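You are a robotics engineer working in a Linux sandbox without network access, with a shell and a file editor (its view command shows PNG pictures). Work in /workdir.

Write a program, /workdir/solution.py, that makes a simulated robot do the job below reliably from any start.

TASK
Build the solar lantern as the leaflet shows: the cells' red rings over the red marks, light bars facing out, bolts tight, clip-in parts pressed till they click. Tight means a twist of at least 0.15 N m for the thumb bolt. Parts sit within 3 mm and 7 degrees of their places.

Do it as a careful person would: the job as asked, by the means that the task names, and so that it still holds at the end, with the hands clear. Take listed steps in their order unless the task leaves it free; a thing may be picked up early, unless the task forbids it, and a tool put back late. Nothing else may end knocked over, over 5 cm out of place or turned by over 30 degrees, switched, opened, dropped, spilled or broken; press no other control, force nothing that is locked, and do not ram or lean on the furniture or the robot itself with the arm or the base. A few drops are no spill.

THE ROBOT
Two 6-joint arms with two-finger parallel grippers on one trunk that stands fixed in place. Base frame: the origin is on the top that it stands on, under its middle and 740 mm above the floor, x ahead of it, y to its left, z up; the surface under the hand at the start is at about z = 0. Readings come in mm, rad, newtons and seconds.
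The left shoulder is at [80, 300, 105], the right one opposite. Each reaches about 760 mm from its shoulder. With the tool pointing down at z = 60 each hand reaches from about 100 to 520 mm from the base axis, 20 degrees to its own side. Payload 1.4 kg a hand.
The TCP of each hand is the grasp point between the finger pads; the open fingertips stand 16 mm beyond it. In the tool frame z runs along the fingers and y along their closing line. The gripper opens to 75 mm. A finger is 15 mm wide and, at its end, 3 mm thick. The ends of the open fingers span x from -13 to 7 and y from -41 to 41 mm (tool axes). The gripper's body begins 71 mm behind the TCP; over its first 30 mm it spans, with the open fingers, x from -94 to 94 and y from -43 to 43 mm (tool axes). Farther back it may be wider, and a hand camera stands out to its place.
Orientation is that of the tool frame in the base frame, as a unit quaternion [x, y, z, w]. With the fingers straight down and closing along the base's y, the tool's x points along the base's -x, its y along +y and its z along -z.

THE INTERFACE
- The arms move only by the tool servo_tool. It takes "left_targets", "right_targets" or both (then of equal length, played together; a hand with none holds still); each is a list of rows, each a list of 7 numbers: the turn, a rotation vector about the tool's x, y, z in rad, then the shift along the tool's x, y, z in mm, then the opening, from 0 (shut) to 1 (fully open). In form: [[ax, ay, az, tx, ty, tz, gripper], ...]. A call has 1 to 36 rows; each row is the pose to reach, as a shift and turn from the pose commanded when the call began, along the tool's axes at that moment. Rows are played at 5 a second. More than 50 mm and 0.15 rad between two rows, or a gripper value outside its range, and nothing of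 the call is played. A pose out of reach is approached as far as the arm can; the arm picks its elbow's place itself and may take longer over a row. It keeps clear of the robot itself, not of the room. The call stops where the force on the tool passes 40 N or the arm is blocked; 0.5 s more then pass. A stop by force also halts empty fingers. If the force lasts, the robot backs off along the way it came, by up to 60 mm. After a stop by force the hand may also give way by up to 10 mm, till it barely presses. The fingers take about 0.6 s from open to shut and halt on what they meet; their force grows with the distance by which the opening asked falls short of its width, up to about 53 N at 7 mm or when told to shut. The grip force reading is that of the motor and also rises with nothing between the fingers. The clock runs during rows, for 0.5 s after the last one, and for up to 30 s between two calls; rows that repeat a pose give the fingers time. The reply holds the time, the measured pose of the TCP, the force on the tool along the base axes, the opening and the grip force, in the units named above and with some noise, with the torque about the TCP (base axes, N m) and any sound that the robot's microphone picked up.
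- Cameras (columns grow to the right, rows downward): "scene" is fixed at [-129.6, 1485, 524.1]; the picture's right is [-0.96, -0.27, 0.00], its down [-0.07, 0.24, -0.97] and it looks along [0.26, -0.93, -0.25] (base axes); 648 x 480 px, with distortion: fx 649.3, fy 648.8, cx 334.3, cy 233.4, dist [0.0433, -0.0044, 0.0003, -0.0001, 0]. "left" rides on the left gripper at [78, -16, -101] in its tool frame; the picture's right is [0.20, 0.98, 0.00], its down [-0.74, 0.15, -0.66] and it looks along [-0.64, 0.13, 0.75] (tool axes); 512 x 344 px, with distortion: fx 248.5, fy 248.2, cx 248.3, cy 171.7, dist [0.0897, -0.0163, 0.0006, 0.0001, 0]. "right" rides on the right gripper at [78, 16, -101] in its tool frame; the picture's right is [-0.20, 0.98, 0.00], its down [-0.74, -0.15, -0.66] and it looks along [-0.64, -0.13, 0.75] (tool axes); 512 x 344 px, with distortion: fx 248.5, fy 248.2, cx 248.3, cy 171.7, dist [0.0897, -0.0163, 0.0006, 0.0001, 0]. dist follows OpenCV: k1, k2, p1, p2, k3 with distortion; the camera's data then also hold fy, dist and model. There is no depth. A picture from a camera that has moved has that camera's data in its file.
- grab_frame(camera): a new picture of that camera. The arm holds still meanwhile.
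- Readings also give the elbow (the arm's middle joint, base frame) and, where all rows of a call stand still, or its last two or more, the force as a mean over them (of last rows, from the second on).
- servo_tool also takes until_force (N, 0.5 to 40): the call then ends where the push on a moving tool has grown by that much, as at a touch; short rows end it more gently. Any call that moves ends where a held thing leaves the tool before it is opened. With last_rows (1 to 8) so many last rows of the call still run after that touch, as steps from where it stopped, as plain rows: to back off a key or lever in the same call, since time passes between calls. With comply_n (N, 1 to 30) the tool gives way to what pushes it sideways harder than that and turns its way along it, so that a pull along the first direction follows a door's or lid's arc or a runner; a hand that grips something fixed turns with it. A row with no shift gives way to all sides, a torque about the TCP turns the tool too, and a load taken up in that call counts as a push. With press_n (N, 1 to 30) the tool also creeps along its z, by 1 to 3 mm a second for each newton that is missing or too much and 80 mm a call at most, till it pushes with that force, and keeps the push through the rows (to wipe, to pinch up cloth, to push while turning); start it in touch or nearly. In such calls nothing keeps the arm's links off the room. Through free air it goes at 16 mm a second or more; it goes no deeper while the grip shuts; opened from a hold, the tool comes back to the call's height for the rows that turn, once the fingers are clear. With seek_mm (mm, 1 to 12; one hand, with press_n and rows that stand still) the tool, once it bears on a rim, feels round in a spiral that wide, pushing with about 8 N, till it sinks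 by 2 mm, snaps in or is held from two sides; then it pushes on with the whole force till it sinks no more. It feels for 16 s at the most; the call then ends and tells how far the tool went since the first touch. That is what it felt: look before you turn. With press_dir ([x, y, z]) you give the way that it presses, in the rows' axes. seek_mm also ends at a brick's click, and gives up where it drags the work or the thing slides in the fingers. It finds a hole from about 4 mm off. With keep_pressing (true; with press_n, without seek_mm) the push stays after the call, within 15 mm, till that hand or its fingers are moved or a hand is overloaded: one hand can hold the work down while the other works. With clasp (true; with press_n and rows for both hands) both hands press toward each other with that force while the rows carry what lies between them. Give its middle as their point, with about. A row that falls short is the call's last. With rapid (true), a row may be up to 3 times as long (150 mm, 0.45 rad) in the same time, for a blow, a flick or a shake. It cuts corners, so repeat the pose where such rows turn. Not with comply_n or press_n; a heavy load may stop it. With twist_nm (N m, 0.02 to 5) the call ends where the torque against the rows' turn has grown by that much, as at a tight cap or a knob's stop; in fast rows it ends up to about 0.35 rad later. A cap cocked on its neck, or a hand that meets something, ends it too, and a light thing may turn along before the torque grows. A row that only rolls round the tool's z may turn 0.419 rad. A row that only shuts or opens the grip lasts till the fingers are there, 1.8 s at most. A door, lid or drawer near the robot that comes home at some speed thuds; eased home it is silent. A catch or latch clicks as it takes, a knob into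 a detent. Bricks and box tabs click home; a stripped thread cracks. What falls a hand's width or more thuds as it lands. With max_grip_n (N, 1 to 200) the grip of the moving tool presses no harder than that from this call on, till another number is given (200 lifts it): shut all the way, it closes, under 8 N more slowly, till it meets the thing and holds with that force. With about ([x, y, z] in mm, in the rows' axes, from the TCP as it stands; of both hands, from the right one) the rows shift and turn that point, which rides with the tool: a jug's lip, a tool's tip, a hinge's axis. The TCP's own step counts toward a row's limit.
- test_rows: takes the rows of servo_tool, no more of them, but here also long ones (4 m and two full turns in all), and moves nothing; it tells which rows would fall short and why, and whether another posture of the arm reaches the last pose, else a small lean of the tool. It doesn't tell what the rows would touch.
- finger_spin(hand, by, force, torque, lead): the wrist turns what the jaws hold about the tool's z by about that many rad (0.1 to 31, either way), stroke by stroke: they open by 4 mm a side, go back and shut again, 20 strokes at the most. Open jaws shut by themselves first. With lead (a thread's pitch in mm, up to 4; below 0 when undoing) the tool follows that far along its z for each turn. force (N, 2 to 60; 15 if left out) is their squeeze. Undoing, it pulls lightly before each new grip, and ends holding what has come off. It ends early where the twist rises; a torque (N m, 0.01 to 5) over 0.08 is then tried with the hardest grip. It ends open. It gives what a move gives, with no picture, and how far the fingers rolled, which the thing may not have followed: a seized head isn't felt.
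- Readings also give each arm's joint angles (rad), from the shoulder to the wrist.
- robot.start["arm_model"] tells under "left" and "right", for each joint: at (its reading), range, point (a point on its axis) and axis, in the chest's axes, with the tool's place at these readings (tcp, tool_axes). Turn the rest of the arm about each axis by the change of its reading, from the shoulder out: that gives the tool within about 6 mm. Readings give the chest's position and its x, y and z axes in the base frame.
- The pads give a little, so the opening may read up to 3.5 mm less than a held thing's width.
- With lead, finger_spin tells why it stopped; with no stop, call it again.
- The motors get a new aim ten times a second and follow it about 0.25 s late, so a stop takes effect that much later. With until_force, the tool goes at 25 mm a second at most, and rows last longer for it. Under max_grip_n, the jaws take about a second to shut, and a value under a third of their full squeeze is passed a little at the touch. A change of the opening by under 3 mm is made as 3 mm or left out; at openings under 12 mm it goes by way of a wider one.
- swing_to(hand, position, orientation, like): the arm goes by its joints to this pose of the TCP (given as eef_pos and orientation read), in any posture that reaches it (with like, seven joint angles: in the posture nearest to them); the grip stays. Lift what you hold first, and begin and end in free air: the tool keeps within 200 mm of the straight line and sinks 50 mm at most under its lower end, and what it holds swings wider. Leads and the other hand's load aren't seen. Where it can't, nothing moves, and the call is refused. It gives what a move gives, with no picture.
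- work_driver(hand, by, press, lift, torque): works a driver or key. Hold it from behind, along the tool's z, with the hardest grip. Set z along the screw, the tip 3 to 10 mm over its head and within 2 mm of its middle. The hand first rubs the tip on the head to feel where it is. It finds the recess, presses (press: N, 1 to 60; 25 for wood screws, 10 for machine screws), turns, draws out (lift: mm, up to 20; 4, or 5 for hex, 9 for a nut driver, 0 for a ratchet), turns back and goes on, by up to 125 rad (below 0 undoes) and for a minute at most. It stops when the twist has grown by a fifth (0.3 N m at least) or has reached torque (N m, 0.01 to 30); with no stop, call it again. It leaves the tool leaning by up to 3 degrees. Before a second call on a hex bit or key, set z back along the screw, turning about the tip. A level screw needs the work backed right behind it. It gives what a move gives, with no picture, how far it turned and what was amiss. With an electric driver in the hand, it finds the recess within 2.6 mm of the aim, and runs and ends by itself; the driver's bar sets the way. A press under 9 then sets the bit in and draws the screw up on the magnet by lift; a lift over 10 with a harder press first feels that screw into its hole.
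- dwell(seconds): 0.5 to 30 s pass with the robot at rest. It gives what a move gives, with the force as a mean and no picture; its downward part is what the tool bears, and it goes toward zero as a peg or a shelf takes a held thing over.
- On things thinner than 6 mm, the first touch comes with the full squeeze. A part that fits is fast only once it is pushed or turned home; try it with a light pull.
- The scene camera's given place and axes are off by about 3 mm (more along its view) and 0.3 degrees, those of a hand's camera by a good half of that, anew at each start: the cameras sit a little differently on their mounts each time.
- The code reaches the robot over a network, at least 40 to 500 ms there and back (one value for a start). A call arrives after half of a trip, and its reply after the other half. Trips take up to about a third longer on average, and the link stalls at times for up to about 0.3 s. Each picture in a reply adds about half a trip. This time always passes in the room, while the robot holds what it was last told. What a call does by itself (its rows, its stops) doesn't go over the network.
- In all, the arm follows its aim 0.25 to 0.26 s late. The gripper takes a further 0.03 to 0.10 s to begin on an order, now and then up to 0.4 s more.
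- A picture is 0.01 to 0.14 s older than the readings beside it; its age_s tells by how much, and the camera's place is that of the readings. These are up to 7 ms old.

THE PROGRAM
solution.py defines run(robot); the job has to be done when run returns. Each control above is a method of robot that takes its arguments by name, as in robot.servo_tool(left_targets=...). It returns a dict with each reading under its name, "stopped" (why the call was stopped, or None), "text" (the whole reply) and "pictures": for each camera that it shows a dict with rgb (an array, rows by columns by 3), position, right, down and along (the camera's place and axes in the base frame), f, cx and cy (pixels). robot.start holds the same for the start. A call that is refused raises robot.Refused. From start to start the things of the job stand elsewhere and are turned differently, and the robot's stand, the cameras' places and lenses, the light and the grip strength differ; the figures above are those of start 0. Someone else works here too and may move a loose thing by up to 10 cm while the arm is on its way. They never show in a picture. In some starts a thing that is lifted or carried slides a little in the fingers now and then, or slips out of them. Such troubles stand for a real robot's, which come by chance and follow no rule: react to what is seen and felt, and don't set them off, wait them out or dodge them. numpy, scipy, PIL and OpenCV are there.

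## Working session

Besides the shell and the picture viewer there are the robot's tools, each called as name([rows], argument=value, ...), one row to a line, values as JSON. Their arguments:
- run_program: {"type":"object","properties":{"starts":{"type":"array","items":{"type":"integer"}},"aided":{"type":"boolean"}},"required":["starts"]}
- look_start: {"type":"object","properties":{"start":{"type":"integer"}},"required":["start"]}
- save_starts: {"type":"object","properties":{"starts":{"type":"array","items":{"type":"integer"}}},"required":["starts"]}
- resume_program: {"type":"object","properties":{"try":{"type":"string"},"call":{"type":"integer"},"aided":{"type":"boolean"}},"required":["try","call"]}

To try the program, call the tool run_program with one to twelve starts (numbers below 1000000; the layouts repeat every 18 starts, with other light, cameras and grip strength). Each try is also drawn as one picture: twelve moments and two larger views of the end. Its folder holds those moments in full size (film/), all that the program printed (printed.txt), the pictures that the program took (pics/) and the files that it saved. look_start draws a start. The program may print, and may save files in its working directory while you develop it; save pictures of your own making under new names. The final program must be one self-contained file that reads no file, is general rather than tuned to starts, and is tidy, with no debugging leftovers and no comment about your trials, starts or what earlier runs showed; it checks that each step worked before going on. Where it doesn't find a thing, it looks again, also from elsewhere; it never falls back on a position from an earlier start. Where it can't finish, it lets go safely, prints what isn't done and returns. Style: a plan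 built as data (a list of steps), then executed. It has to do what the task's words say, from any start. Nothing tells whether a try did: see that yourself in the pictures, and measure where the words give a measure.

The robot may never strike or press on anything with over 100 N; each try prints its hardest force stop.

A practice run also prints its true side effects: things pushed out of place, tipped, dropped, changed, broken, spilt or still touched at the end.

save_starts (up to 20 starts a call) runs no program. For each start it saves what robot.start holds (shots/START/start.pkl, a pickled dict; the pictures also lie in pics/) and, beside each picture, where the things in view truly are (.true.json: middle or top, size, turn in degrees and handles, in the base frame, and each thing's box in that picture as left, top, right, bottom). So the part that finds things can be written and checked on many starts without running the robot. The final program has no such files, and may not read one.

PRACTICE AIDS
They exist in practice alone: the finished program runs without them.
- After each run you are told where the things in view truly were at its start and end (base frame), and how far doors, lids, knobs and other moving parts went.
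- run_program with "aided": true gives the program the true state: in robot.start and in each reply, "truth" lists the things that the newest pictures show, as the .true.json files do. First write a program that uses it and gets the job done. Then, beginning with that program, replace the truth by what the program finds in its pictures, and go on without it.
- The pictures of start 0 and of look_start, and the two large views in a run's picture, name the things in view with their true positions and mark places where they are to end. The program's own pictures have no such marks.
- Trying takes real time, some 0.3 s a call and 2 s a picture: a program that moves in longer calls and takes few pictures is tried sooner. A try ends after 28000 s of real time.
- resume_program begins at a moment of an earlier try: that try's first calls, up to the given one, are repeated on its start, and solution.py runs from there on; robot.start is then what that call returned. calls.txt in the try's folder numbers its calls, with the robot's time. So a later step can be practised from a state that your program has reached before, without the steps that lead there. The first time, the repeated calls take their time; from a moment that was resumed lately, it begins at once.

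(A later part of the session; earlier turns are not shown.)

run_program(starts=[0], aided=true)

```text
start 0: the program ran to its end; ended at 9 s after 8 calls; force stops 0; side effects: none; picture: runs/003_start0/film.png
truly, at the start (base frame, mm): lantern foot middle [282.0, 14.0, 10.0], turned 174.0 degrees; dimmer board middle [207.0, 176.0, 37.0], turned -122.0 degrees; lantern deck middle [415.0, 238.0, 20.0], turned -84.0 degrees; lamp core middle [410.0, 117.0, 19.0], turned -119.0 degrees; light bar middle [373.0, -101.0, 29.0], turned -95.0 degrees; light bar middle [369.0, -143.0, 29.0], turned -95.0 degrees; light bar middle [365.0, -185.0, 29.0], turned -95.0 degrees; light bar middle [361.0, -227.0, 29.0], turned -95.0 degrees; mirror disc middle [206.0, -87.0, 9.0], turned -91.0 degrees; lantern pillar middle [452.0, -160.0, 54.0], turned -83.0 degrees; lantern pillar middle [459.0, -208.0, 54.0], turned -83.0 degrees; lantern roof middle [501.0, 213.0, 8.0], turned -92.0 degrees; lantern cell middle [235.0, 248.0, 16.0], turned -122.0 degrees; lantern cell middle [265.0, 229.0, 16.0], turned 58.0 degrees; port stopper middle [264.0, -134.0, 6.0], turned 24.0 degrees; thumb bolt middle [466.0, -258.0, 74.0], turned -82.0 degrees
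truly, at the end (base frame, mm): lantern foot middle [282.0, 14.0, 10.0], turned 174.0 degrees; dimmer board middle [207.0, 176.0, 37.0], turned -122.0 degrees; lantern deck middle [415.0, 238.0, 20.0], turned -84.0 degrees; lamp core middle [410.0, 117.0, 19.0], turned -119.0 degrees; light bar middle [373.0, -101.0, 29.0], turned -95.0 degrees; light bar middle [369.0, -143.0, 29.0], turned -95.0 degrees; light bar middle [365.0, -185.0, 29.0], turned -95.0 degrees; light bar middle [361.0, -227.0, 29.0], turned -95.0 degrees; mirror disc middle [206.0, -87.0, 9.0], turned -91.0 degrees; lantern pillar middle [452.0, -160.0, 54.0], turned -83.0 degrees; lantern pillar middle [459.0, -208.0, 54.0], turned -83.0 degrees; lantern roof middle [501.0, 213.0, 8.0], turned -92.0 degrees; lantern cell middle [235.0, 248.0, 16.0], turned -122.0 degrees; lantern cell middle [265.0, 229.0, 16.0], turned 58.0 degrees; port stopper middle [264.0, -134.0, 6.0], turned 24.0 degrees; thumb bolt middle [466.0, -258.0, 74.0], turned -82.0 degrees
0], [0.0, 0.0, 1.0]]
taken
dict_keys(['stopped', 'text', 'taken', 'truth', 'pictures'])
left go [440.   0. 250.] err [  8.5  35.1 -96.8] rot [-0.35 -0.11 -0.58] F [-3.6, 3.9, -1.8] None []
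left go [ 440. -100.  250.] err [  9.1  36.4 -94.7] rot [-0.39 -0.11 -0.47] F [-3.1, 4.2, -1.8] None []
[{'name': 'lantern foot', 'centre': [282.0, 14.0, 10.0], 'size': [140.0, 56.0, 20.0], 'yaw': 174.0, 'tilt': 0, 'foot_top_z': [0.0, 20.0]}, {'name': 'dimmer board', 'centre': [207.0, 176.0, 37.0], 'size': [22.0, 40.0, 34.0], 'yaw': -122.0, 'tilt': 0, 'foot_top_z': [20.0, 54.0]}, {'name': 'lantern deck', 'centre': [415.0, 238.0, 20.0], 'size': [140.0, 56.0, 39.0], 'yaw': -84.0, 'tilt': 0, 'foot_top_z': [0.0, 39.0]}, {'name': 'lamp core', 'centre': [410.0, 117.0, 19.0], 'size': [29.0, 29.0, 38.0], 'yaw': -119.0, 'tilt': 0, 'foot_top_z': [0.0, 38.0]}, {'name': 'light bar', 'centre': [373.0, -101.0, 29.0], 'size': [12.0, 3.0, 52.0], 'yaw': -95.0, 'tilt': 0, 'foot_top_z': [3.0, 55.0]}, {'name': 'light bar', 'centre': [369.0, -143.0, 29.0], 'size': [12.0, 3.0, 52.0], 'yaw': -95.0, 'tilt': 0, 'foot_top_z': [3.0, 55.0]}, {'name': 'light bar', 'centre': [365.0, -185.0, 29.0], 'size': [12.0, 3.0, 52.0], 'yaw': -95.0, 'tilt': 0, 'foot_top_z': [3.0, 55.0]}, {'name': 'light bar', 'centre': [361.0, -227.0, 29.0], 'size': [12.0, 3.0, 52.0], 'yaw': -95.0, 'tilt': 0, 'foot_top_z': [3.0, 55.0]}, {'name': 'mirror disc', 'centre': [206.0, -87.0, 9.0], 'size': [49.0, 49.0, 17.0], 'yaw': -91.0, 'tilt': 0, 'foot_top_z': [0.0, 17.0]}, {'name': 'lantern pillar', 'centre': [452.0, -160.0, 54.0], 'size': [14.0, 14.0, 88.0], 'yaw': -83.0, 'tilt': 0, 'foot_top_z': [10.0, 98.0]}, {'name': 'lantern pillar', 'centre': [459.0, -208.0, 54.0], 'size': [14.0, 14.0, 88.0], 'yaw': -83.0, 'tilt': 0, 'foot_top_z': [10.0, 98.0]}, {'name': 'lantern roof', 'centre': [501.0, 213.0, 8.0], 'size': [140.0, 56.0, 16.0], 'yaw': -92.0, 'tilt': 0, 'foot_top_z': [0.0, 16.0]}, {'name': 'lantern cell', 'centre': [235.0, 248.0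, 16.0], 'size': [65.0, 18.0, 18.0], 'yaw': -122.0, 'tilt': 11, 'foot_top_z': [5.0, 27.0]}, {'name': 'lantern cell', 'centre': [265.0, 229.0, 16.0], 'size': [65.0, 18.0, 18.0], 'yaw': 58.0, 'tilt': 11, 'foot_top_z': [5.0, 27.0]}, {'name': 'port stopper', 'centre': [264.0, -134.0, 6.0], 'size': [12.0, 20.0, 14.0], 'yaw': 24.0, 'tilt': 90, 'foot_top_z': [0.0, 12.0]}, {'name': 'thumb bolt', 'centre': [466.0, -258.0, 74.0], 'size': [22.0, 22.0, 140.0], 'yaw': -82.0, 'tilt': 1, 'foot_top_z': [4.0, 144.0]}]
```

```bash
cd /workdir; ls -R runs/003_start0; cut -c1-400 runs/003_start0/printed.txt; cat runs/003_start0/calls.txt | cut -c1-200
```

```text
runs/003_start0:
calls.txt
film
film.png
pics
printed.txt
solution.py

runs/003_start0/film:
00_0s.png
01_0s.png
02_0s.png
03_6s.png
04_6s.png
05_6s.png
06_6s.png
07_6s.png
08_6s.png
09_9s.png
10_9s.png
11_9s.png

runs/003_start0/pics:
000_left.json
000_left.png
000_right.json
000_right.png
000_scene.json
000_scene.png
004_left.json
004_left.png
007_left.json
007_left.png
009_left.json
009_left.png
[{'name': 'lantern foot', 'centre': [282.0, 14.0, 10.0], 'size': [140.0, 56.0, 20.0], 'yaw': 174.0, 'tilt': 0, 'foot_top_z': [0.0, 20.0]}, {'name': 'dimmer board', 'centre': [207.0, 176.0, 37.0], 'size': [22.0, 40.0, 34.0], 'yaw': -122.0, 'tilt': 0, 'foot_top_z': [20.0, 54.0]}, {'name': 'lantern deck', 'centre': [415.0, 238.0, 20.0], 'size': [140.0, 56.0, 39.0], 'yaw': -84.0, 'tilt': 0, 'foot_top_
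['Refused', 'start']
right go [ 300. -350.  250.] err [ 70.6  38.7 -90.3] rot [-0.   -0.11 -0.11] F [3.9, 0.1, 1.0] None []
time: 1.1
left_eef_pos: [393.8, 295.2, 123.1]
left_orientation: [0.0, 1.0, -0.004, -0.008]
left_contact_force: [-0.1, -0.8, -0.7]
left_torque: [0.01, -0.02, 0.0]
left_gripper_width: 75.0
left_grip_force: 0.0
left_joint angles: [0.009, 0.429, 0.0, 1.309, 1.417, 1.562, 0.009]
left_elbow: [190.1, 298.9, 345.1]
right_eef_pos: [370.6, -311.3, 159.7]
right_orientation: [0.002, 1.0, 0.003, -0.006]
right_contact_force: [3.9, 0.1, 1.0]
right_torque: [-0.01, -0.04, -0.03]
right_gripper_width: 75.0
right_grip_force: 0.1
right_joint angles: [-0.037, 0.347, 0.0, 1.281, 1.527, 1.564, -0.033]
right_elbow: [170.1, -304.1, 353.0]
right hand out of reach, approached as far as the arm can: row 2 (row 2: joint 4 at its end (1 is at the shoulder); short by 4.0 mm and 0.0 rad)
right joints allow a turn about the tool's z of: [2.094, -2.094]
chest position: [-0.0, -0.0, 104.9]
chest axes: [[1.0, 0.0, 0.0], [0.0, 1.0, 0.0], [0.0, 0.0, 1.0]]
left go [380. 250. 250.] err [   9.4   36.1 -100. ] rot [ 0.    0.34 -0.  ] F [1.4, 0.7, 0.3] None []
left go [440. 120. 250.] err [ 10.4  34.9 -98.4] rot [ 0.25  0.5  -0.1 ] F [3.4, -1.5, 1.4] None []
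time: 4.5
left_eef_pos: [450.4, 154.9, 151.6]
left_orientation: [0.082, 0.922, -0.032, 0.377]
left_contact_force: [3.4, -1.5, 1.4]
left_torque: [0.02, 0.07, -0.05]
left_gripper_width: 75.0
left_grip_force: 0.1
left_joint angles: [0.403, 0.04, 0.0, 1.829, 0.51, 1.731, 0.161]
left_elbow: [88.1, 287.8, 368.7]
right_eef_pos: [370.4, -311.7, 159.8]
right_orientation: [0.002, 1.0, 0.003, -0.007]
right_contact_force: [2.0, 1.4, 0.3]
right_torque: [0.0, -0.03, -0.01]
right_gripper_width: 75.0
right_grip_force: 0.0
right_joint angles: [-0.037, 0.347, 0.0, 1.281, 1.527, 1.564, -0.033]
right_elbow: [170.1, -304.1, 353.0]
left joints allow a turn about the tool's z of: [2.269, -1.92]
chest position: [-0.0, -0.0, 104.9]
chest axes: [[1.0, 0.0, 0.0], [0.0, 1.0, 0.0], [0.0, 0.0, 1.0]]
taken
dict_keys(['stopped', 'text', 'taken', 'truth', 'pictures'])
left go [440.   0. 250.] err [  8.5  35.1 -96.8] rot [-0.35 -0.11 -0.58] F [-3.6, 3.9, -1.8] None []
left go [ 440. -100.  250.] err [  9.1  36.4 -94.7] rot [-0.39 -0.11 -0.47] F [-3.1, 4.2, -1.8] None []
[{'name': 'lantern foot', 'centre': [282.0, 14.0, 10.0], 'size': [140.0, 56.0, 20.0], 'yaw': 174.0, 'tilt': 0, 'foot_top_z': [0.0, 20.0]}, {'name': 'dimmer board', 'centre': [207.0, 176.0, 37.0], 'size': [22.0, 40.0, 34.0], 'yaw': -122.0, 'tilt': 0, 'foot_top_z': [20.0, 54.0]}, {'name': 'lantern deck', 'centre': [415.0, 238.0, 20.0], 'size': [140.0, 56.0, 39.0], 'yaw': -84.0, 'tilt': 0, 'foot_top_
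1 1.1 s servo_tool
2 2.1 s servo_tool
3 4.5 s servo_tool
4 4.6 s grab_frame
5 6.4 s servo_tool
6 6.6 s grab_frame
7 8.4 s servo_tool
8 8.6 s grab_frame
```

View /workdir/runs/003_start0/film.png

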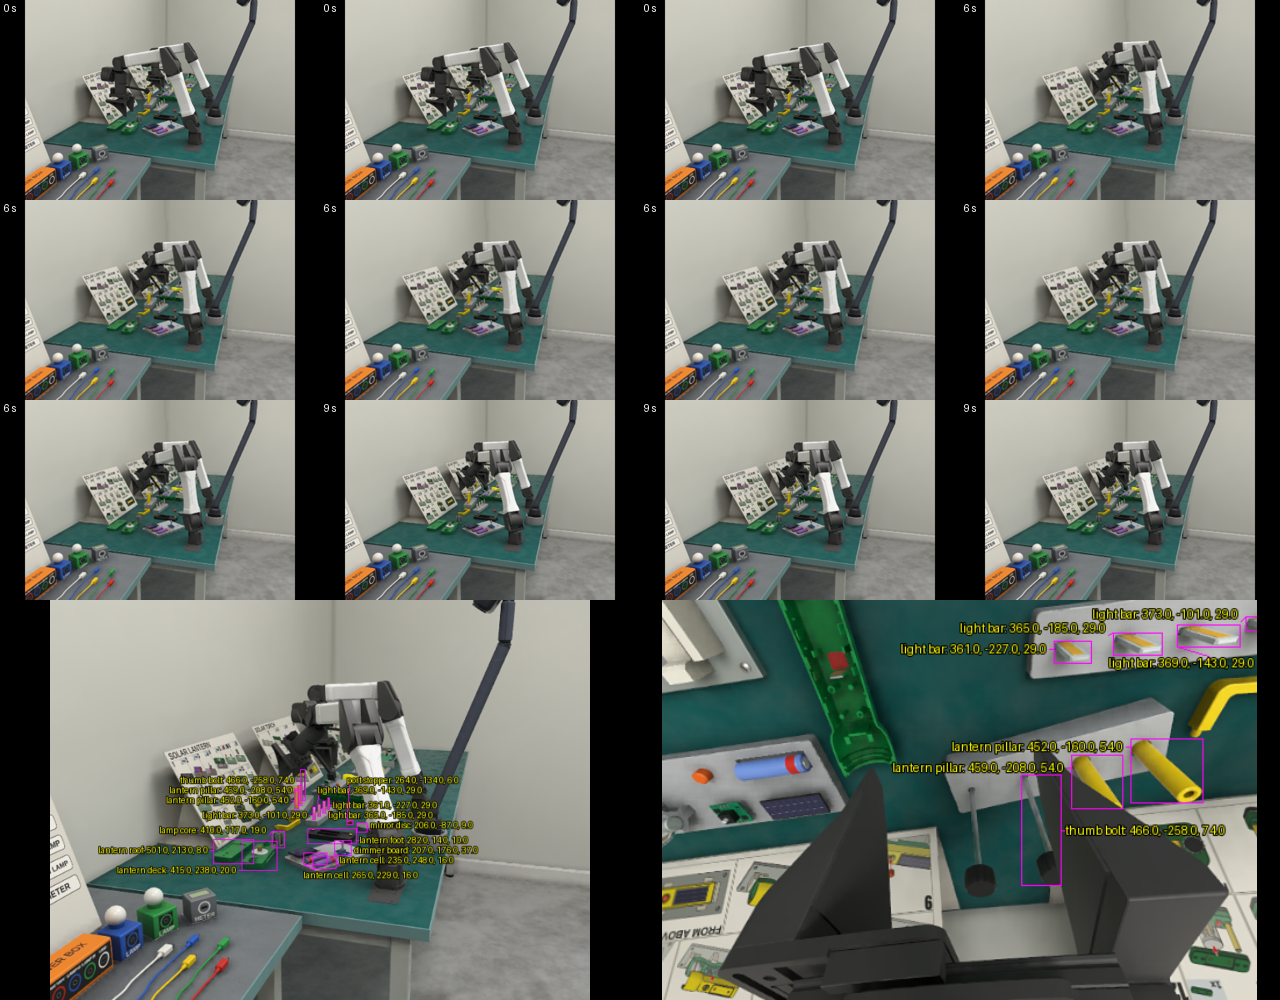

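```bash
cd /workdir; python3 -c "
import cv2,numpy as np
ims=[cv2.resize(cv2.imread(f'runs/003_start0/pics/{k}_left.png')[::-1,::-1],None,fx=1.9,fy=1.9,interpolation=cv2.INTER_CUBIC) for k in ('004','007','009')]
cv2.imwrite('/tmp/a.png',np.vstack([np.hstack(ims[:2]),np.hstack([ims[2],ims[2]*0])]))"
```

```text
(no output)
```

View /tmp/a.png

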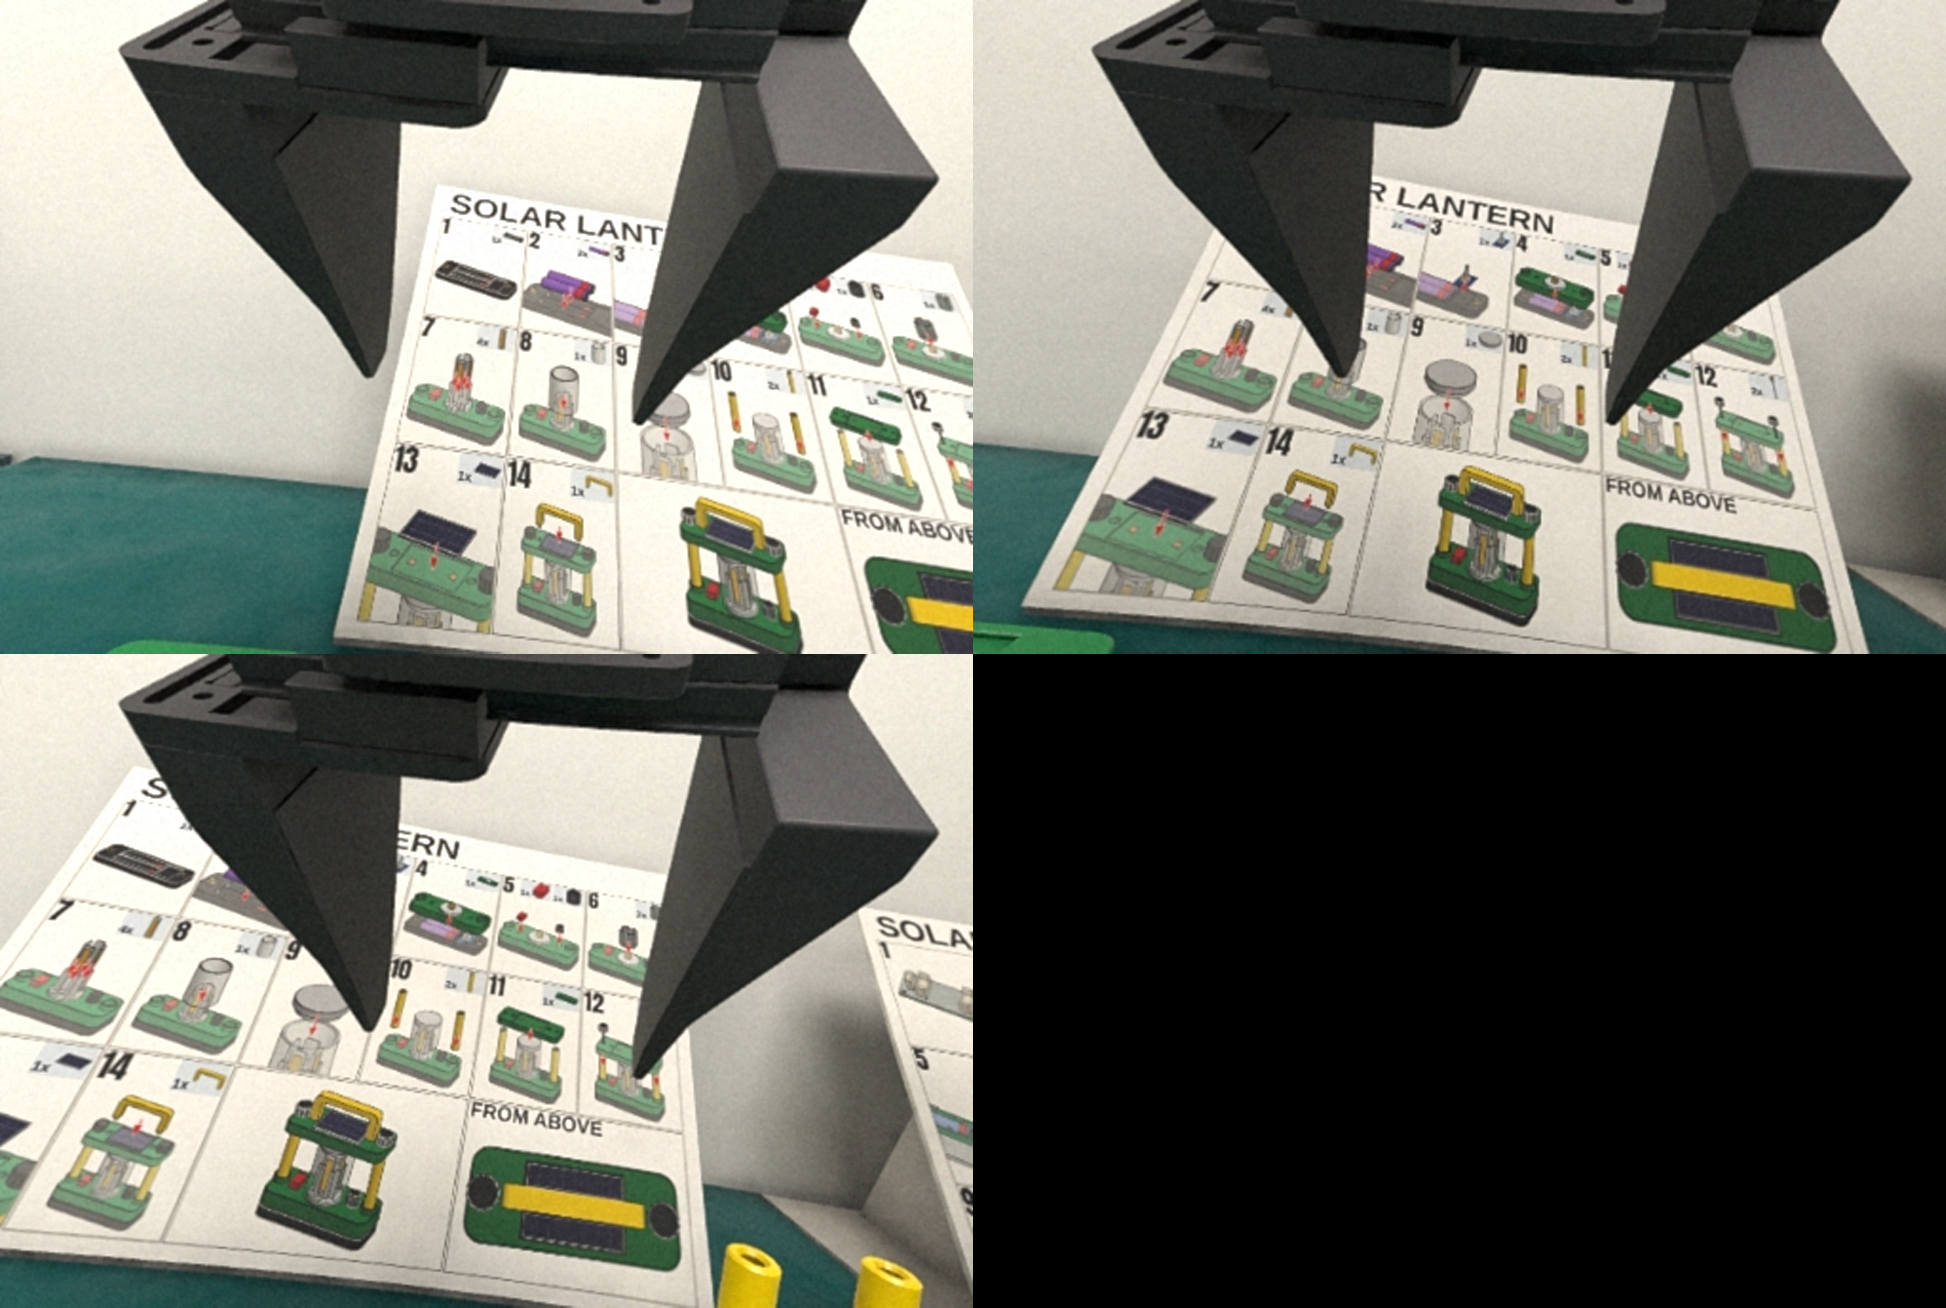

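```bash
cd /workdir; cat > /tmp/kin.py <<'E'
import pickle, numpy as np
from scipy.spatial.transform import Rotation as Rot
from scipy.optimize import least_squares
np.set_printoptions(precision=3,suppress=True,linewidth=160)
def mk(m):
    idx=[0,1,3,4,5,6]
    at=np.array(m['at'])[idx]; P=np.array(m['point'])[idx]; A=np.array(m['axis'])[idx]; A/=np.linalg.norm(A,axis=1)[:,None]
    rng=np.array(m['range'])[idx]
    def fk(q,full=False):
        R=np.eye(3); t=np.zeros(3); pts=[]
        for i in range(6):
            pts.append((R@P[i]+t+[0,0,104.9],R@A[i]))
            Ri=Rot.from_rotvec(A[i]*(q[i]-at[i])).as_matrix()
            t=t+R@(P[i]-Ri@P[i]); R=R@Ri
        if full: return pts
        return R@np.array(m['tcp'])+t+[0,0,104.9], R@np.array(m['tool_axes']).T
    return fk,at,rng
for s in range(0,18,3):
    d=pickle.load(open(f'shots/{s}/start.pkl','rb'))
    for side in ('left','right'):
        fk,at,rng=mk(d['arm_model'][side])
        q=np.array([0,0,np.pi/2,0,np.pi/2,0])
        print(s,side,fk(q)[0],fk(q)[1].ravel(), d['chest position'])
for p,a in fk(q,True): print(p,a)
d=pickle.load(open(f'shots/0/start.pkl','rb'))
fk,at,rng=mk(d['arm_model']['left'])
print(fk(np.array([0.403, 0.04, 1.829, 0.51, 1.731, 0.161])))
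DOWN=np.diag([-1.,1.,-1.])
def ik(p,R,q0):
    def f(q):
        pp,RR=fk(q); return np.r_[pp-p,200*Rot.from_matrix(RR@R.T).as_rotvec()]
    r=least_squares(f,q0,bounds=(rng[:,0],rng[:,1])); return r.x,np.linalg.norm(r.fun)
for pitch in (0,10,20,30,45,60,90):
    out=[]
    for r in (100,150,200,250,300,350,400,450,500,550,600):
        zs=[z for z in range(0,420,10) if ik(np.array([60+r,300,z]),Rot.from_euler('y',-pitch,degrees=True).as_matrix()@DOWN,at)[1]<0.5]
        out.append((r,(min(zs),max(zs)) if zs else None))
    print(pitch,out)
E
python3 /tmp/kin.py
```

```text
0 left [565.283 299.969 384.969] [ 0.  0.  1. -0.  1. -0. -1.  0.  0.] [-0.0, -0.0, 104.9]
0 right [ 565.217 -300.023  384.767] [-0. -0.  1. -0.  1. -0. -1. -0. -0.] [-0.0, -0.0, 104.9]
3 left [565.271 300.006 385.028] [ 0.  0.  1.  0.  1. -0. -1.  0.  0.] [0.1, -0.0, 105.0]
3 right [ 565.204 -299.923  385.015] [ 0. -0.  1. -0.  1.  0. -1. -0. -0.] [0.1, -0.0, 105.0]
6 left [565.278 300.01  384.89 ] [-0.  0.  1. -0.  1.  0. -1.  0. -0.] [0.1, 0.0, 105.2]
6 right [ 565.23  -299.994  385.043] [ 0.  0.  1. -0.  1.  0. -1. -0. -0.] [0.1, 0.0, 105.2]
9 left [565.315 300.057 385.015] [-0. -0.  1. -0.  1.  0. -1. -0. -0.] [-0.1, -0.0, 104.9]
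9 right [ 565.228 -300.049  385.015] [ 0.  0.  1. -0.  1. -0. -1. -0.  0.] [-0.1, -0.0, 104.9]
12 left [565.378 299.977 384.906] [-0.  0.  1. -0.  1. -0. -1. -0. -0.] [-0.1, 0.0, 105.0]
12 right [ 565.307 -299.97   384.879] [-0. -0.  1.  0.  1.  0. -1.  0. -0.] [-0.1, 0.0, 105.0]
15 left [565.394 300.04  384.879] [-0. -0.  1. -0.  1.  0. -1. -0. -0.] [-0.0, 0.2, 105.1]
15 right [ 565.254 -300.048  384.937] [-0.  0.  1. -0.  1. -0. -1. -0. -0.] [-0.0, 0.2, 105.1]
[  60. -300.   64.] [0. 0. 1.]
[  80.001 -299.964  104.9  ] [0. 1. 0.]
[  79.941 -299.974  368.922] [0. 1. 0.]
[ 324.969 -300.035  428.924] [0. 1. 0.]
[ 398.984 -300.044  468.43 ] [-0. -0. -1.]
[ 434.223 -300.051  428.901] [ 1. -0. -0.]
(array([450.571, 154.717, 151.067]), array([[-0.702,  0.176,  0.69 ],
       [ 0.127,  0.984, -0.121],
       [-0.7  ,  0.003, -0.714]]))
0 [(100, (0, 150)), (150, (0, 170)), (200, (0, 170)), (250, (0, 170)), (300, (0, 160)), (350, (0, 140)), (400, (0, 110)), (450, (0, 50)), (500, None), (550, None), (600, None)]
10 [(100, (0, 170)), (150, (0, 190)), (200, (0, 210)), (250, (0, 210)), (300, (0, 210)), (350, (0, 200)), (400, (0, 170)), (450, (0, 130)), (500, (0, 40)), (550, None), (600, None)]
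20 [(100, (0, 190)), (150, (0, 220)), (200, (0, 250)), (250, (0, 260)), (300, (0, 260)), (350, (0, 250)), (400, (0, 230)), (450, (0, 190)), (500, (0, 130)), (550, (0, 30)), (600, None)]
30 [(100, (0, 220)), (150, (0, 260)), (200, (0, 290)), (250, (0, 300)), (300, (0, 300)), (350, (0, 300)), (400, (0, 280)), (450, (0, 250)), (500, (0, 200)), (550, (0, 130)), (600, (0, 10))]
45 [(100, (60, 290)), (150, (0, 330)), (200, (0, 360)), (250, (0, 370)), (300, (0, 370)), (350, (0, 370)), (400, (0, 350)), (450, (0, 330)), (500, (0, 290)), (550, (0, 240)), (600, (0, 170))]
60 [(100, (160, 370)), (150, (100, 410)), (200, (40, 410)), (250, (20, 410)), (300, (0, 410)), (350, (0, 410)), (400, (0, 410)), (450, (0, 400)), (500, (0, 370)), (550, (0, 330)), (600, (0, 280))]
90 [(100, (300, 410)), (150, (270, 410)), (200, (220, 410)), (250, (150, 410)), (300, (140, 410)), (350, (90, 410)), (400, (80, 410)), (450, (60, 410)), (500, (20, 410)), (550, (0, 410)), (600, (0, 410))]
```

```bash
cd /workdir; cat > /tmp/lay.py <<'E'
import json, numpy as np, cv2, pickle
W=[]
for s in range(18):
    t=json.load(open(f'shots/{s}/pics/000_scene.true.json'))
    im=np.full((330,480,3),255,np.uint8)
    def P(x,y): return (int((480-y)*0.5),int((620-x)*0.5))
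    for y in (300,-300): cv2.circle(im,P(60,y),18,(0,0,0),2)
    for x in t['things']:
        c=x['centre']; sz=x['size']
        b=cv2.boxPoints(((c[0],c[1]),(sz[0],sz[1]),x['yaw']))
        col={'lantern foot':(0,0,0),'lantern deck':(0,160,0),'lantern roof':(0,200,100),'lantern cell':(200,0,150),'dimmer board':(255,0,0)}.get(x['name'],(0,0,200))
        cv2.polylines(im,[np.array([P(*p) for p in b])],True,col,1)
        cv2.putText(im,x['name'].split()[-1][:4],P(c[0],c[1]),0,0.35,col,1)
    cv2.putText(im,str(s),(5,20),0,0.7,(0,0,0),2); cv2.rectangle(im,(0,0),(479,329),(128,128,128))
    W.append(im)
    d=pickle.load(open(f'shots/{s}/start.pkl','rb'))
    print(s,d['pictures']['scene']['position'],d['pictures']['scene']['f'],[ (d['pictures'][k]['f'],d['pictures'][k]['cx'],d['pictures'][k]['cy'],d['pictures'][k]['dist'][0]) for k in ('left','right')],len(t['things']))
W+=[W[0]*0]*2
cv2.imwrite('/tmp/a.png',np.vstack([np.hstack(W[4*i:4*i+4]) for i in range(5)]))
E
python3 /tmp/lay.py
```

```text
0 [-129.6 1485.   524.1] 649.3 [(248.5, 248.3, 171.7, np.float64(0.0897)), (248.5, 248.3, 171.7, np.float64(0.0897))] 16
1 [-531.6 -887.4  390.5] 649.3 [(248.5, 248.3, 171.7, np.float64(0.0897)), (248.5, 248.3, 171.7, np.float64(0.0897))] 16
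2 [   4.8 1108.9  507.5] 649.3 [(248.5, 248.3, 171.7, np.float64(0.0897)), (248.5, 248.3, 171.7, np.float64(0.0897))] 16
3 [ -727.5 -1281.3   712. ] 649.3 [(248.5, 248.3, 171.7, np.float64(0.0897)), (248.5, 248.3, 171.7, np.float64(0.0897))] 16
4 [ -38.8 -768.4  440.4] 649.3 [(248.5, 248.3, 171.7, np.float64(0.0897)), (248.5, 248.3, 171.7, np.float64(0.0897))] 16
5 [ 10.5 859.4 399.5] 649.3 [(248.5, 248.3, 171.7, np.float64(0.0897)), (248.5, 248.3, 171.7, np.float64(0.0897))] 16
6 [   3.1 -849.3  322. ] 649.3 [(248.5, 248.3, 171.7, np.float64(0.0897)), (248.5, 248.3, 171.7, np.float64(0.0897))] 16
7 [ -37.8 -789.4  391.2] 583.6 [(248.5, 248.3, 171.7, np.float64(0.0897)), (248.5, 248.3, 171.7, np.float64(0.0897))] 16
8 [ 26.1 796.4 427.4] 580.1 [(248.5, 248.3, 171.7, np.float64(0.0897)), (248.5, 248.3, 171.7, np.float64(0.0897))] 16
9 [-241.7 1003.7  442.3] 649.3 [(248.5, 248.3, 171.7, np.float64(0.0897)), (248.5, 248.3, 171.7, np.float64(0.0897))] 16
10 [-51.8 861.5 342.6] 649.3 [(248.5, 248.3, 171.7, np.float64(0.0897)), (248.5, 248.3, 171.7, np.float64(0.0897))] 16
11 [ -324.7 -1004.9   408.6] 649.3 [(248.5, 248.3, 171.7, np.float64(0.0897)), (248.5, 248.3, 171.7, np.float64(0.0897))] 16
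12 [-499.3  863.3  655.9] 649.3 [(248.5, 248.3, 171.7, np.float64(0.0897)), (248.5, 248.3, 171.7, np.float64(0.0897))] 16
13 [-312.8 -543.2  477.2] 541.3 [(248.5, 248.3, 171.7, np.float64(0.0897)), (248.5, 248.3, 171.7, np.float64(0.0897))] 16
14 [123.  775.6 315.2] 649.3 [(248.5, 248.3, 171.7, np.float64(0.0897)), (248.5, 248.3, 171.7, np.float64(0.0897))] 16
15 [  98.9 -807.3  329.8] 649.3 [(248.5, 248.3, 171.7, np.float64(0.0897)), (248.5, 248.3, 171.7, np.float64(0.0897))] 16
16 [ -425.3 -1057.8   380.7] 649.3 [(248.5, 248.3, 171.7, np.float64(0.0897)), (248.5, 248.3, 171.7, np.float64(0.0897))] 16
17 [-762.5 1262.9  522. ] 649.3 [(248.5, 248.3, 171.7, np.float64(0.0897)), (248.5, 248.3, 171.7, np.float64(0.0897))] 16
```

View /tmp/a.png

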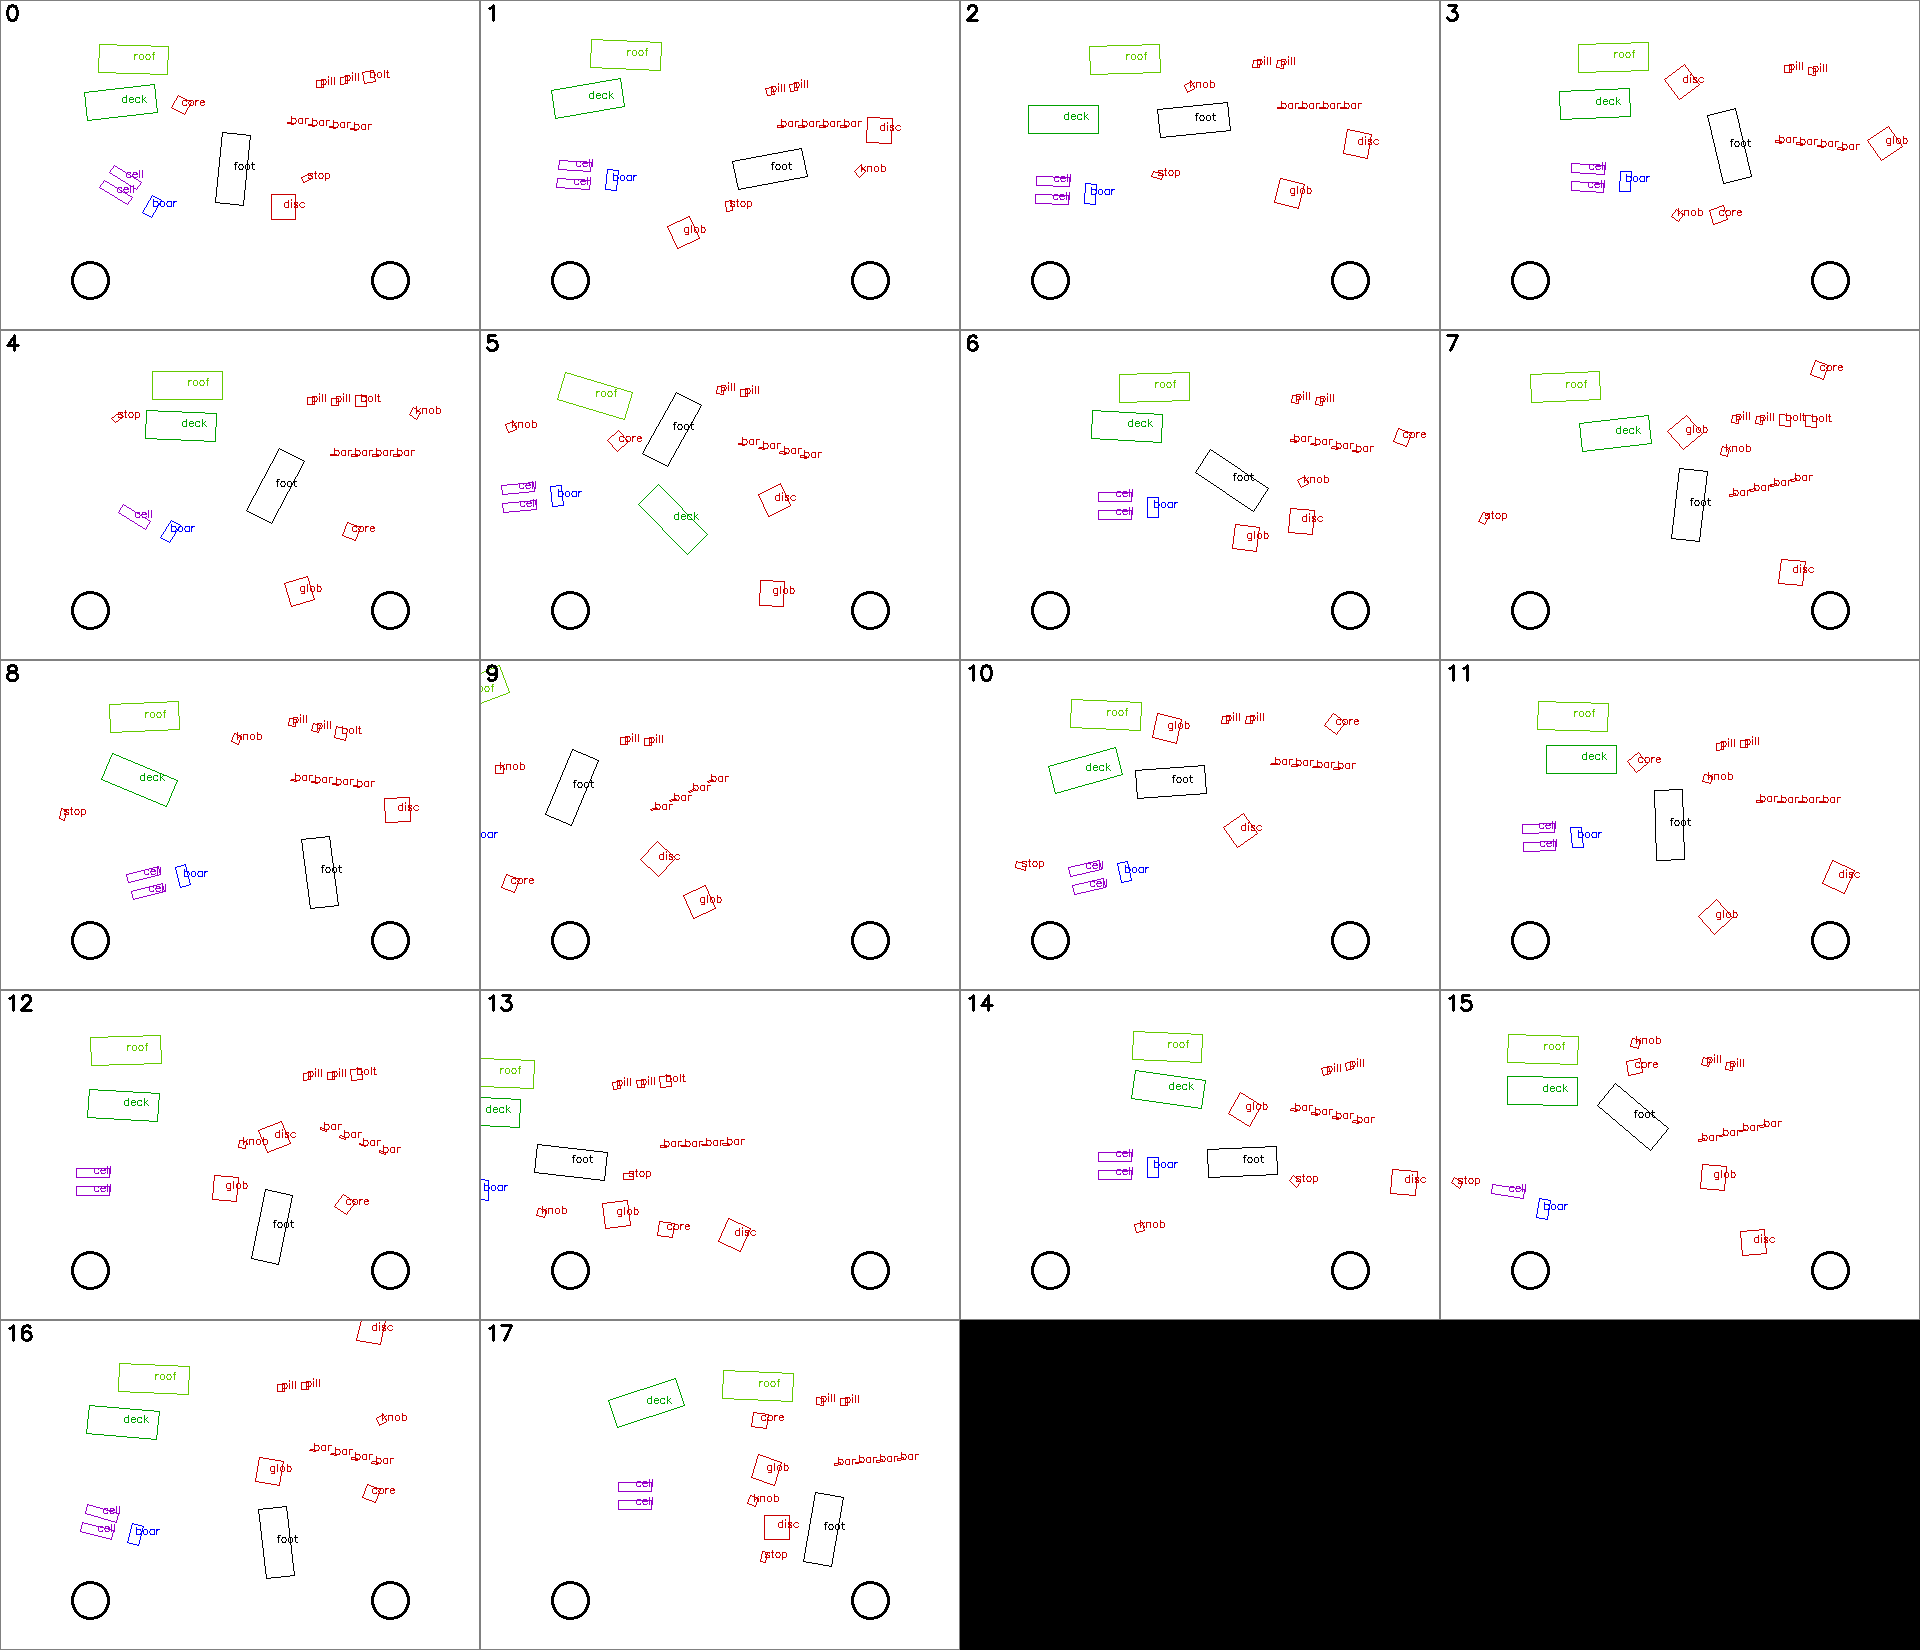

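```bash
cd /workdir; cat > dev/x_base.py <<'E'
import numpy as np, cv2, pickle, json, time
from scipy.spatial.transform import Rotation as Rot
np.set_printoptions(precision=2,suppress=True,linewidth=170)
def rotv(v): return cv2.Rodrigues(np.asarray(v,float))[0]
def logr(R): return Rot.from_matrix(R).as_rotvec()
def Rx(d): return rotv([np.radians(d),0,0])
def Ry(d): return rotv([0,np.radians(d),0])
def Rz(d): return rotv([0,0,np.radians(d)])
def T(R=np.eye(3),p=(0,0,0)):
    M=np.eye(4); M[:3,:3]=R; M[:3,3]=p; return M
def inv(M): return T(M[:3,:3].T,-M[:3,:3].T@M[:3,3])
DOWN=np.diag([-1.,1.,-1.])
LO=np.array([-2.583,-1.536,0.035,-1.536,0.035,-2.059]); HI=np.array([3.019,2.059,3.054,1.536,3.107,2.059])
SG={'left':-1.,'right':1.}
def fk(side,q,frames=False):
    s=SG[side]; d=np.degrees(q)
    F1=T(Rz(s*d[0]),(60,-300*s,105))
    F2=F1@T(Ry(d[1]),(20,0,0))
    F3=F2@T(Ry(d[2]-90),(0,0,264))
    F4=F3@T(Ry(d[3]),(245,0,60))
    F5=F4@T(Rz(-s*(d[4]-90)),(74,0,0))
    F6=F5@T(Rx(s*d[5]))
    Tt=F6@T(Ry(90),(166.3,0,-44))
    return (Tt,[F1,F2,F3,F4,F5,F6]) if frames else Tt
def ik(side,M):
    s=SG[side]; R=M[:3,:3]
    W=M[:3,3]-R@np.array([44,0,166.3])-np.array([60,-300*s,105])
    a=np.arctan2(W[1],W[0]); R1=Rz(np.degrees(a)).T@R; z=R1[:,2]
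    b=np.arcsin(np.clip(z[1],-1,1)); phi=np.arctan2(-z[2],z[0])
    if phi<-2: phi+=2*np.pi
    R6=(Ry(np.degrees(phi))@Rz(np.degrees(b))).T@R1@Ry(-90)
    c=np.arctan2(R6[2,1],R6[1,1])
    r=np.hypot(W[0],W[1])-20-74*np.cos(phi); h=W[2]+74*np.sin(phi)
    L1,L2=264,np.hypot(245,60); D=np.hypot(r,h)
    ce=(D*D-L1*L1-L2*L2)/(2*L1*L2)
    if abs(ce)>1: return None
    e=np.arccos(ce); q2=np.arctan2(r,h)-np.arctan2(L2*np.sin(e),L1+L2*ce)
    q3=e+np.arctan2(60,245)
    return np.array([s*a,q2,q3,phi-q2-(q3-np.pi/2),np.pi/2-s*b,s*c])
def margin(side,M):
    q=ik(side,M)
    return -9 if q is None else min((q-LO).min(),(HI-q).min())
def cam_in_tool(side):
    m=1 if side=='left' else -1
    al=np.array([-78,16*m,101-10.]); 
    return None
class Arm:
    def __init__(s,robot,side,log):
        s.r=robot; s.side=side; s.last=robot.start; s.log=log
        s.cmd=s.read(); s.g=1.0
        p=robot.start['pictures'][side]
        s.TC=inv(s.cmd)@T(np.c_[p['right'],p['down'],p['along']],p['position'])
    def read(s):
        return T(Rot.from_quat(s.last[s.side+'_orientation']).as_matrix(),s.last[s.side+'_eef_pos'])
    def q(s): return np.array(s.last[s.side+'_joint angles'])[[0,1,3,4,5,6]]
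    def play(s,poses,g=None,say=True,**kw):
        g=s.g if g is None else g
        while poses:
            part,poses=poses[:36],poses[36:]
            rows=[]
            for M in part:
                D=inv(s.cmd)@M; rows.append([float(x) for x in np.r_[logr(D[:3,:3]),D[:3,3],g]])
            s.last=s.r.servo_tool(**{s.side+'_targets':rows},**kw)
            s.cmd=part[-1]; s.g=g
            extra=[l for l in s.last['text'].split('\n') if not l.startswith(('time','left_','right_','chest')) and 'joints allow' not in l]
            m=s.read()
            if say: print(s.side,'cmd',s.cmd[:3,3],'err',m[:3,3]-s.cmd[:3,3],'rot',np.degrees(logr(m[:3,:3]@s.cmd[:3,:3].T)),'F',s.last[s.side+'_contact_force'],'w',s.last[s.side+'_gripper_width'],s.last['stopped'],extra)
            s.log.append(dict(kind='move',side=s.side,cmd=s.cmd,read=m,q=s.q(),F=s.last[s.side+'_contact_force'],t=s.last['time']))
            if s.last['stopped'] or any('out of reach' in l for l in extra):
                s.cmd=m; break
        return s.last
    def line(s,M,g=None,step=30,turn=0.12,hold=1,**kw):
        rv=logr(s.cmd[:3,:3].T@M[:3,:3]); t=M[:3,3]-s.cmd[:3,3]
        n=int(max(1,np.ceil(np.linalg.norm(t)/step),np.ceil(np.linalg.norm(rv)/turn)))
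        P=[T(s.cmd[:3,:3]@rotv(rv*i/n),s.cmd[:3,3]+t*i/n) for i in range(1,n+1)]
        return s.play(P+[P[-1]]*hold,g,**kw)
    def joint(s,M,g=None,hold=1,**kw):
        q0,q1=ik(s.side,s.cmd),ik(s.side,M)
        assert margin(s.side,M)>0,(M,q1)
        for n in range(1,200):
            P=[fk(s.side,q0+(q1-q0)*i/n) for i in range(n+1)]
            if all(np.linalg.norm(a[:3,3]-b[:3,3])<35 and np.linalg.norm(logr(a[:3,:3].T@b[:3,:3]))<0.13 for a,b in zip(P,P[1:])): break
        return s.play(P[1:]+[P[-1]]*hold,g,**kw)
    def shot(s,tag='',cam=None):
        r=s.r.grab_frame(camera=cam or s.side); p=r['pictures'][cam or s.side]
        s.log.append(dict(kind='pic',tag=tag,side=s.side,cam=cam or s.side,pic=p,read=s.read(),q=s.q(),w=s.last[s.side+'_gripper_width'],truth=r.get('truth')))
        return r
    def view(s,X,dist,az,el,px=(0,-0.35),minz=60):
        """tool pose whose camera sees X from azimuth az (direction of looking), el deg below horizontal"""
        best=None
        for roll in range(-60,61,10):
            d=np.array([px[0],px[1],1.]); d/=np.linalg.norm(d)
            Rc0=rotv(np.cross(d,[0,0,1])/max(1e-9,np.linalg.norm(np.cross(d,[0,0,1])))*np.arccos(d[2]))
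            Rl=Rz(az)@Ry(-(90-el))@np.array([[0,1,0],[1,0,0],[0,0,-1.]])@Rz(roll)
            C=T(Rl@Rc0,np.array(X)-dist*Rl[:,2]); M=C@inv(s.TC)
            low=min((M@np.array([x,y,z,1]))[2] for x,y,z in[(0,41,16),(0,-41,16),(94,43,-71),(94,-43,-71),(-94,43,-71),(-94,-43,-71)])
            if margin(s.side,M)>0.04 and low>minz:
                c=abs(roll)
                if best is None or c<best[0]: best=(c,M)
        return None if best is None else best[1]
E
python3 - <<'E'
exec(open('/workdir/dev/x_base.py').read())
import pickle
for s in (0,5):
  d=pickle.load(open(f'/workdir/shots/{s}/start.pkl','rb'))
  for side in SG:
    q=np.array(d['arm_model'][side]['at'])[[0,1,3,4,5,6]]
    M=fk(side,q); print(M[:3,3]-[0,0,105]-d['arm_model'][side]['tcp'],np.abs(M[:3,:3].T-d['arm_model'][side]['tool_axes']).max(),ik(side,M)-q, M[:3,3]-d[side+'_eef_pos'])
    class R: start=d
    np.set_printoptions(precision=4)
    print(Arm(R,side,[]).TC)
print(fk('left',np.array([0.403, 0.04, 1.829, 0.51, 1.731, 0.161])))
for i in range(5):
    q=np.random.uniform(-.5,.5,6)+[0,.3,1.4,.8,1.57,0]
    print(ik('left',fk('left',q))-q, ik('right',fk('right',q))-q)
E
```

```text
[ 0.05  0.01 -0.03] 0.0001350883867397598 [-0.  0.  0. -0.  0. -0.] [-0.05 -0.09  0.27]
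[[   0.204    -0.7387   -0.6424   78.0323]
 [   0.9789    0.1535    0.1343  -15.7162]
 [  -0.0007   -0.6563    0.7546 -101.3421]
 [   0.        0.        0.        1.    ]]
[ 0.0663  0.027  -0.0578] 0.00012747526408612465 [0. 0. 0. 0. 0. 0.] [ 0.1663 -0.173  -0.0578]
[[  -0.2021   -0.7382   -0.6436   77.0475]
 [   0.9793   -0.1534   -0.1316   16.1541]
 [  -0.0017   -0.6568    0.7539 -100.5359]
 [   0.        0.        0.        1.    ]]
[ 0.0039 -0.0056 -0.0975] 0.00019733791550106267 [ 0.  0. -0.  0.  0.  0.] [-0.0961 -0.1056 -0.1975]
[[   0.203    -0.7395   -0.6419   78.4079]
 [   0.9792    0.1534    0.1328  -16.7079]
 [   0.0002   -0.6555    0.7552 -101.033 ]
 [   0.        0.        0.        1.    ]]
[-0.004   0.0325 -0.0599] 8.042736292385687e-05 [-0. -0.  0. -0.  0. -0.] [-0.104   0.0325 -0.0599]
[[  -0.2037   -0.7391   -0.6422   78.4194]
 [   0.979    -0.1527   -0.1347   16.4097]
 [   0.0014   -0.6561    0.7548 -100.5302]
 [   0.        0.        0.        1.    ]]
[[ -0.7023   0.1755   0.6899 450.5995]
 [  0.1274   0.9845  -0.1207 154.743 ]
 [ -0.7004   0.0031  -0.7138 151.1347]
 [  0.       0.       0.       1.    ]]
[ 0.  0. -0.  0.  0.  0.] [ 0.  0. -0.  0.  0.  0.]
[ 0. -0.  0. -0.  0.  0.] [ 0. -0.  0. -0.  0.  0.]
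[-0. -0.  0.  0. -0.  0.] [-0. -0.  0.  0. -0.  0.]
[-0.  0.  0.  0.  0. -0.] [-0.  0.  0.  0.  0. -0.]
[ 0. -0.  0. -0.  0.  0.] [ 0. -0.  0. -0.  0.  0.]
```

```bash
cd /workdir; cat dev/x_base.py > solution.py; cat >> solution.py <<'E'
def run(robot):
    log=[]
    L=Arm(robot,'left',log); R=Arm(robot,'right',log)
    def safe(A,M):
        up=A.cmd.copy()
        A.joint(M)
    try:
        R.line(T(Ry(-20)@DOWN,[370,-300,220]))
        R.joint(fk('right',np.array([-0.6,-0.2,1.4,1.2,1.57,0])))
        L.line(T(Ry(-10)@DOWN,[370,295,160]))
        for name,X,dist in [('foot',[282,14,10],190),('deck',[415,238,15],190),('roof',[501,213,10],190),('tray',[250,200,15],190),('board',[207,176,30],160),('core',[410,117,20],165)]:
            for az,el in [(-110,65),(-60,65),(-10,70),(50,65),(-30,45)]:
                M=L.view(X,dist,az,el,minz=62)
                if M is None: M=L.view(X,dist+30,az,el,minz=62)
                if M is None: print('no view',name,az,el); continue
                L.joint(M); L.shot(f'{name}_{az}_{el}')
    finally:
        pickle.dump(log,open('log.pkl','wb'))
E
```

```text
(no output)
```

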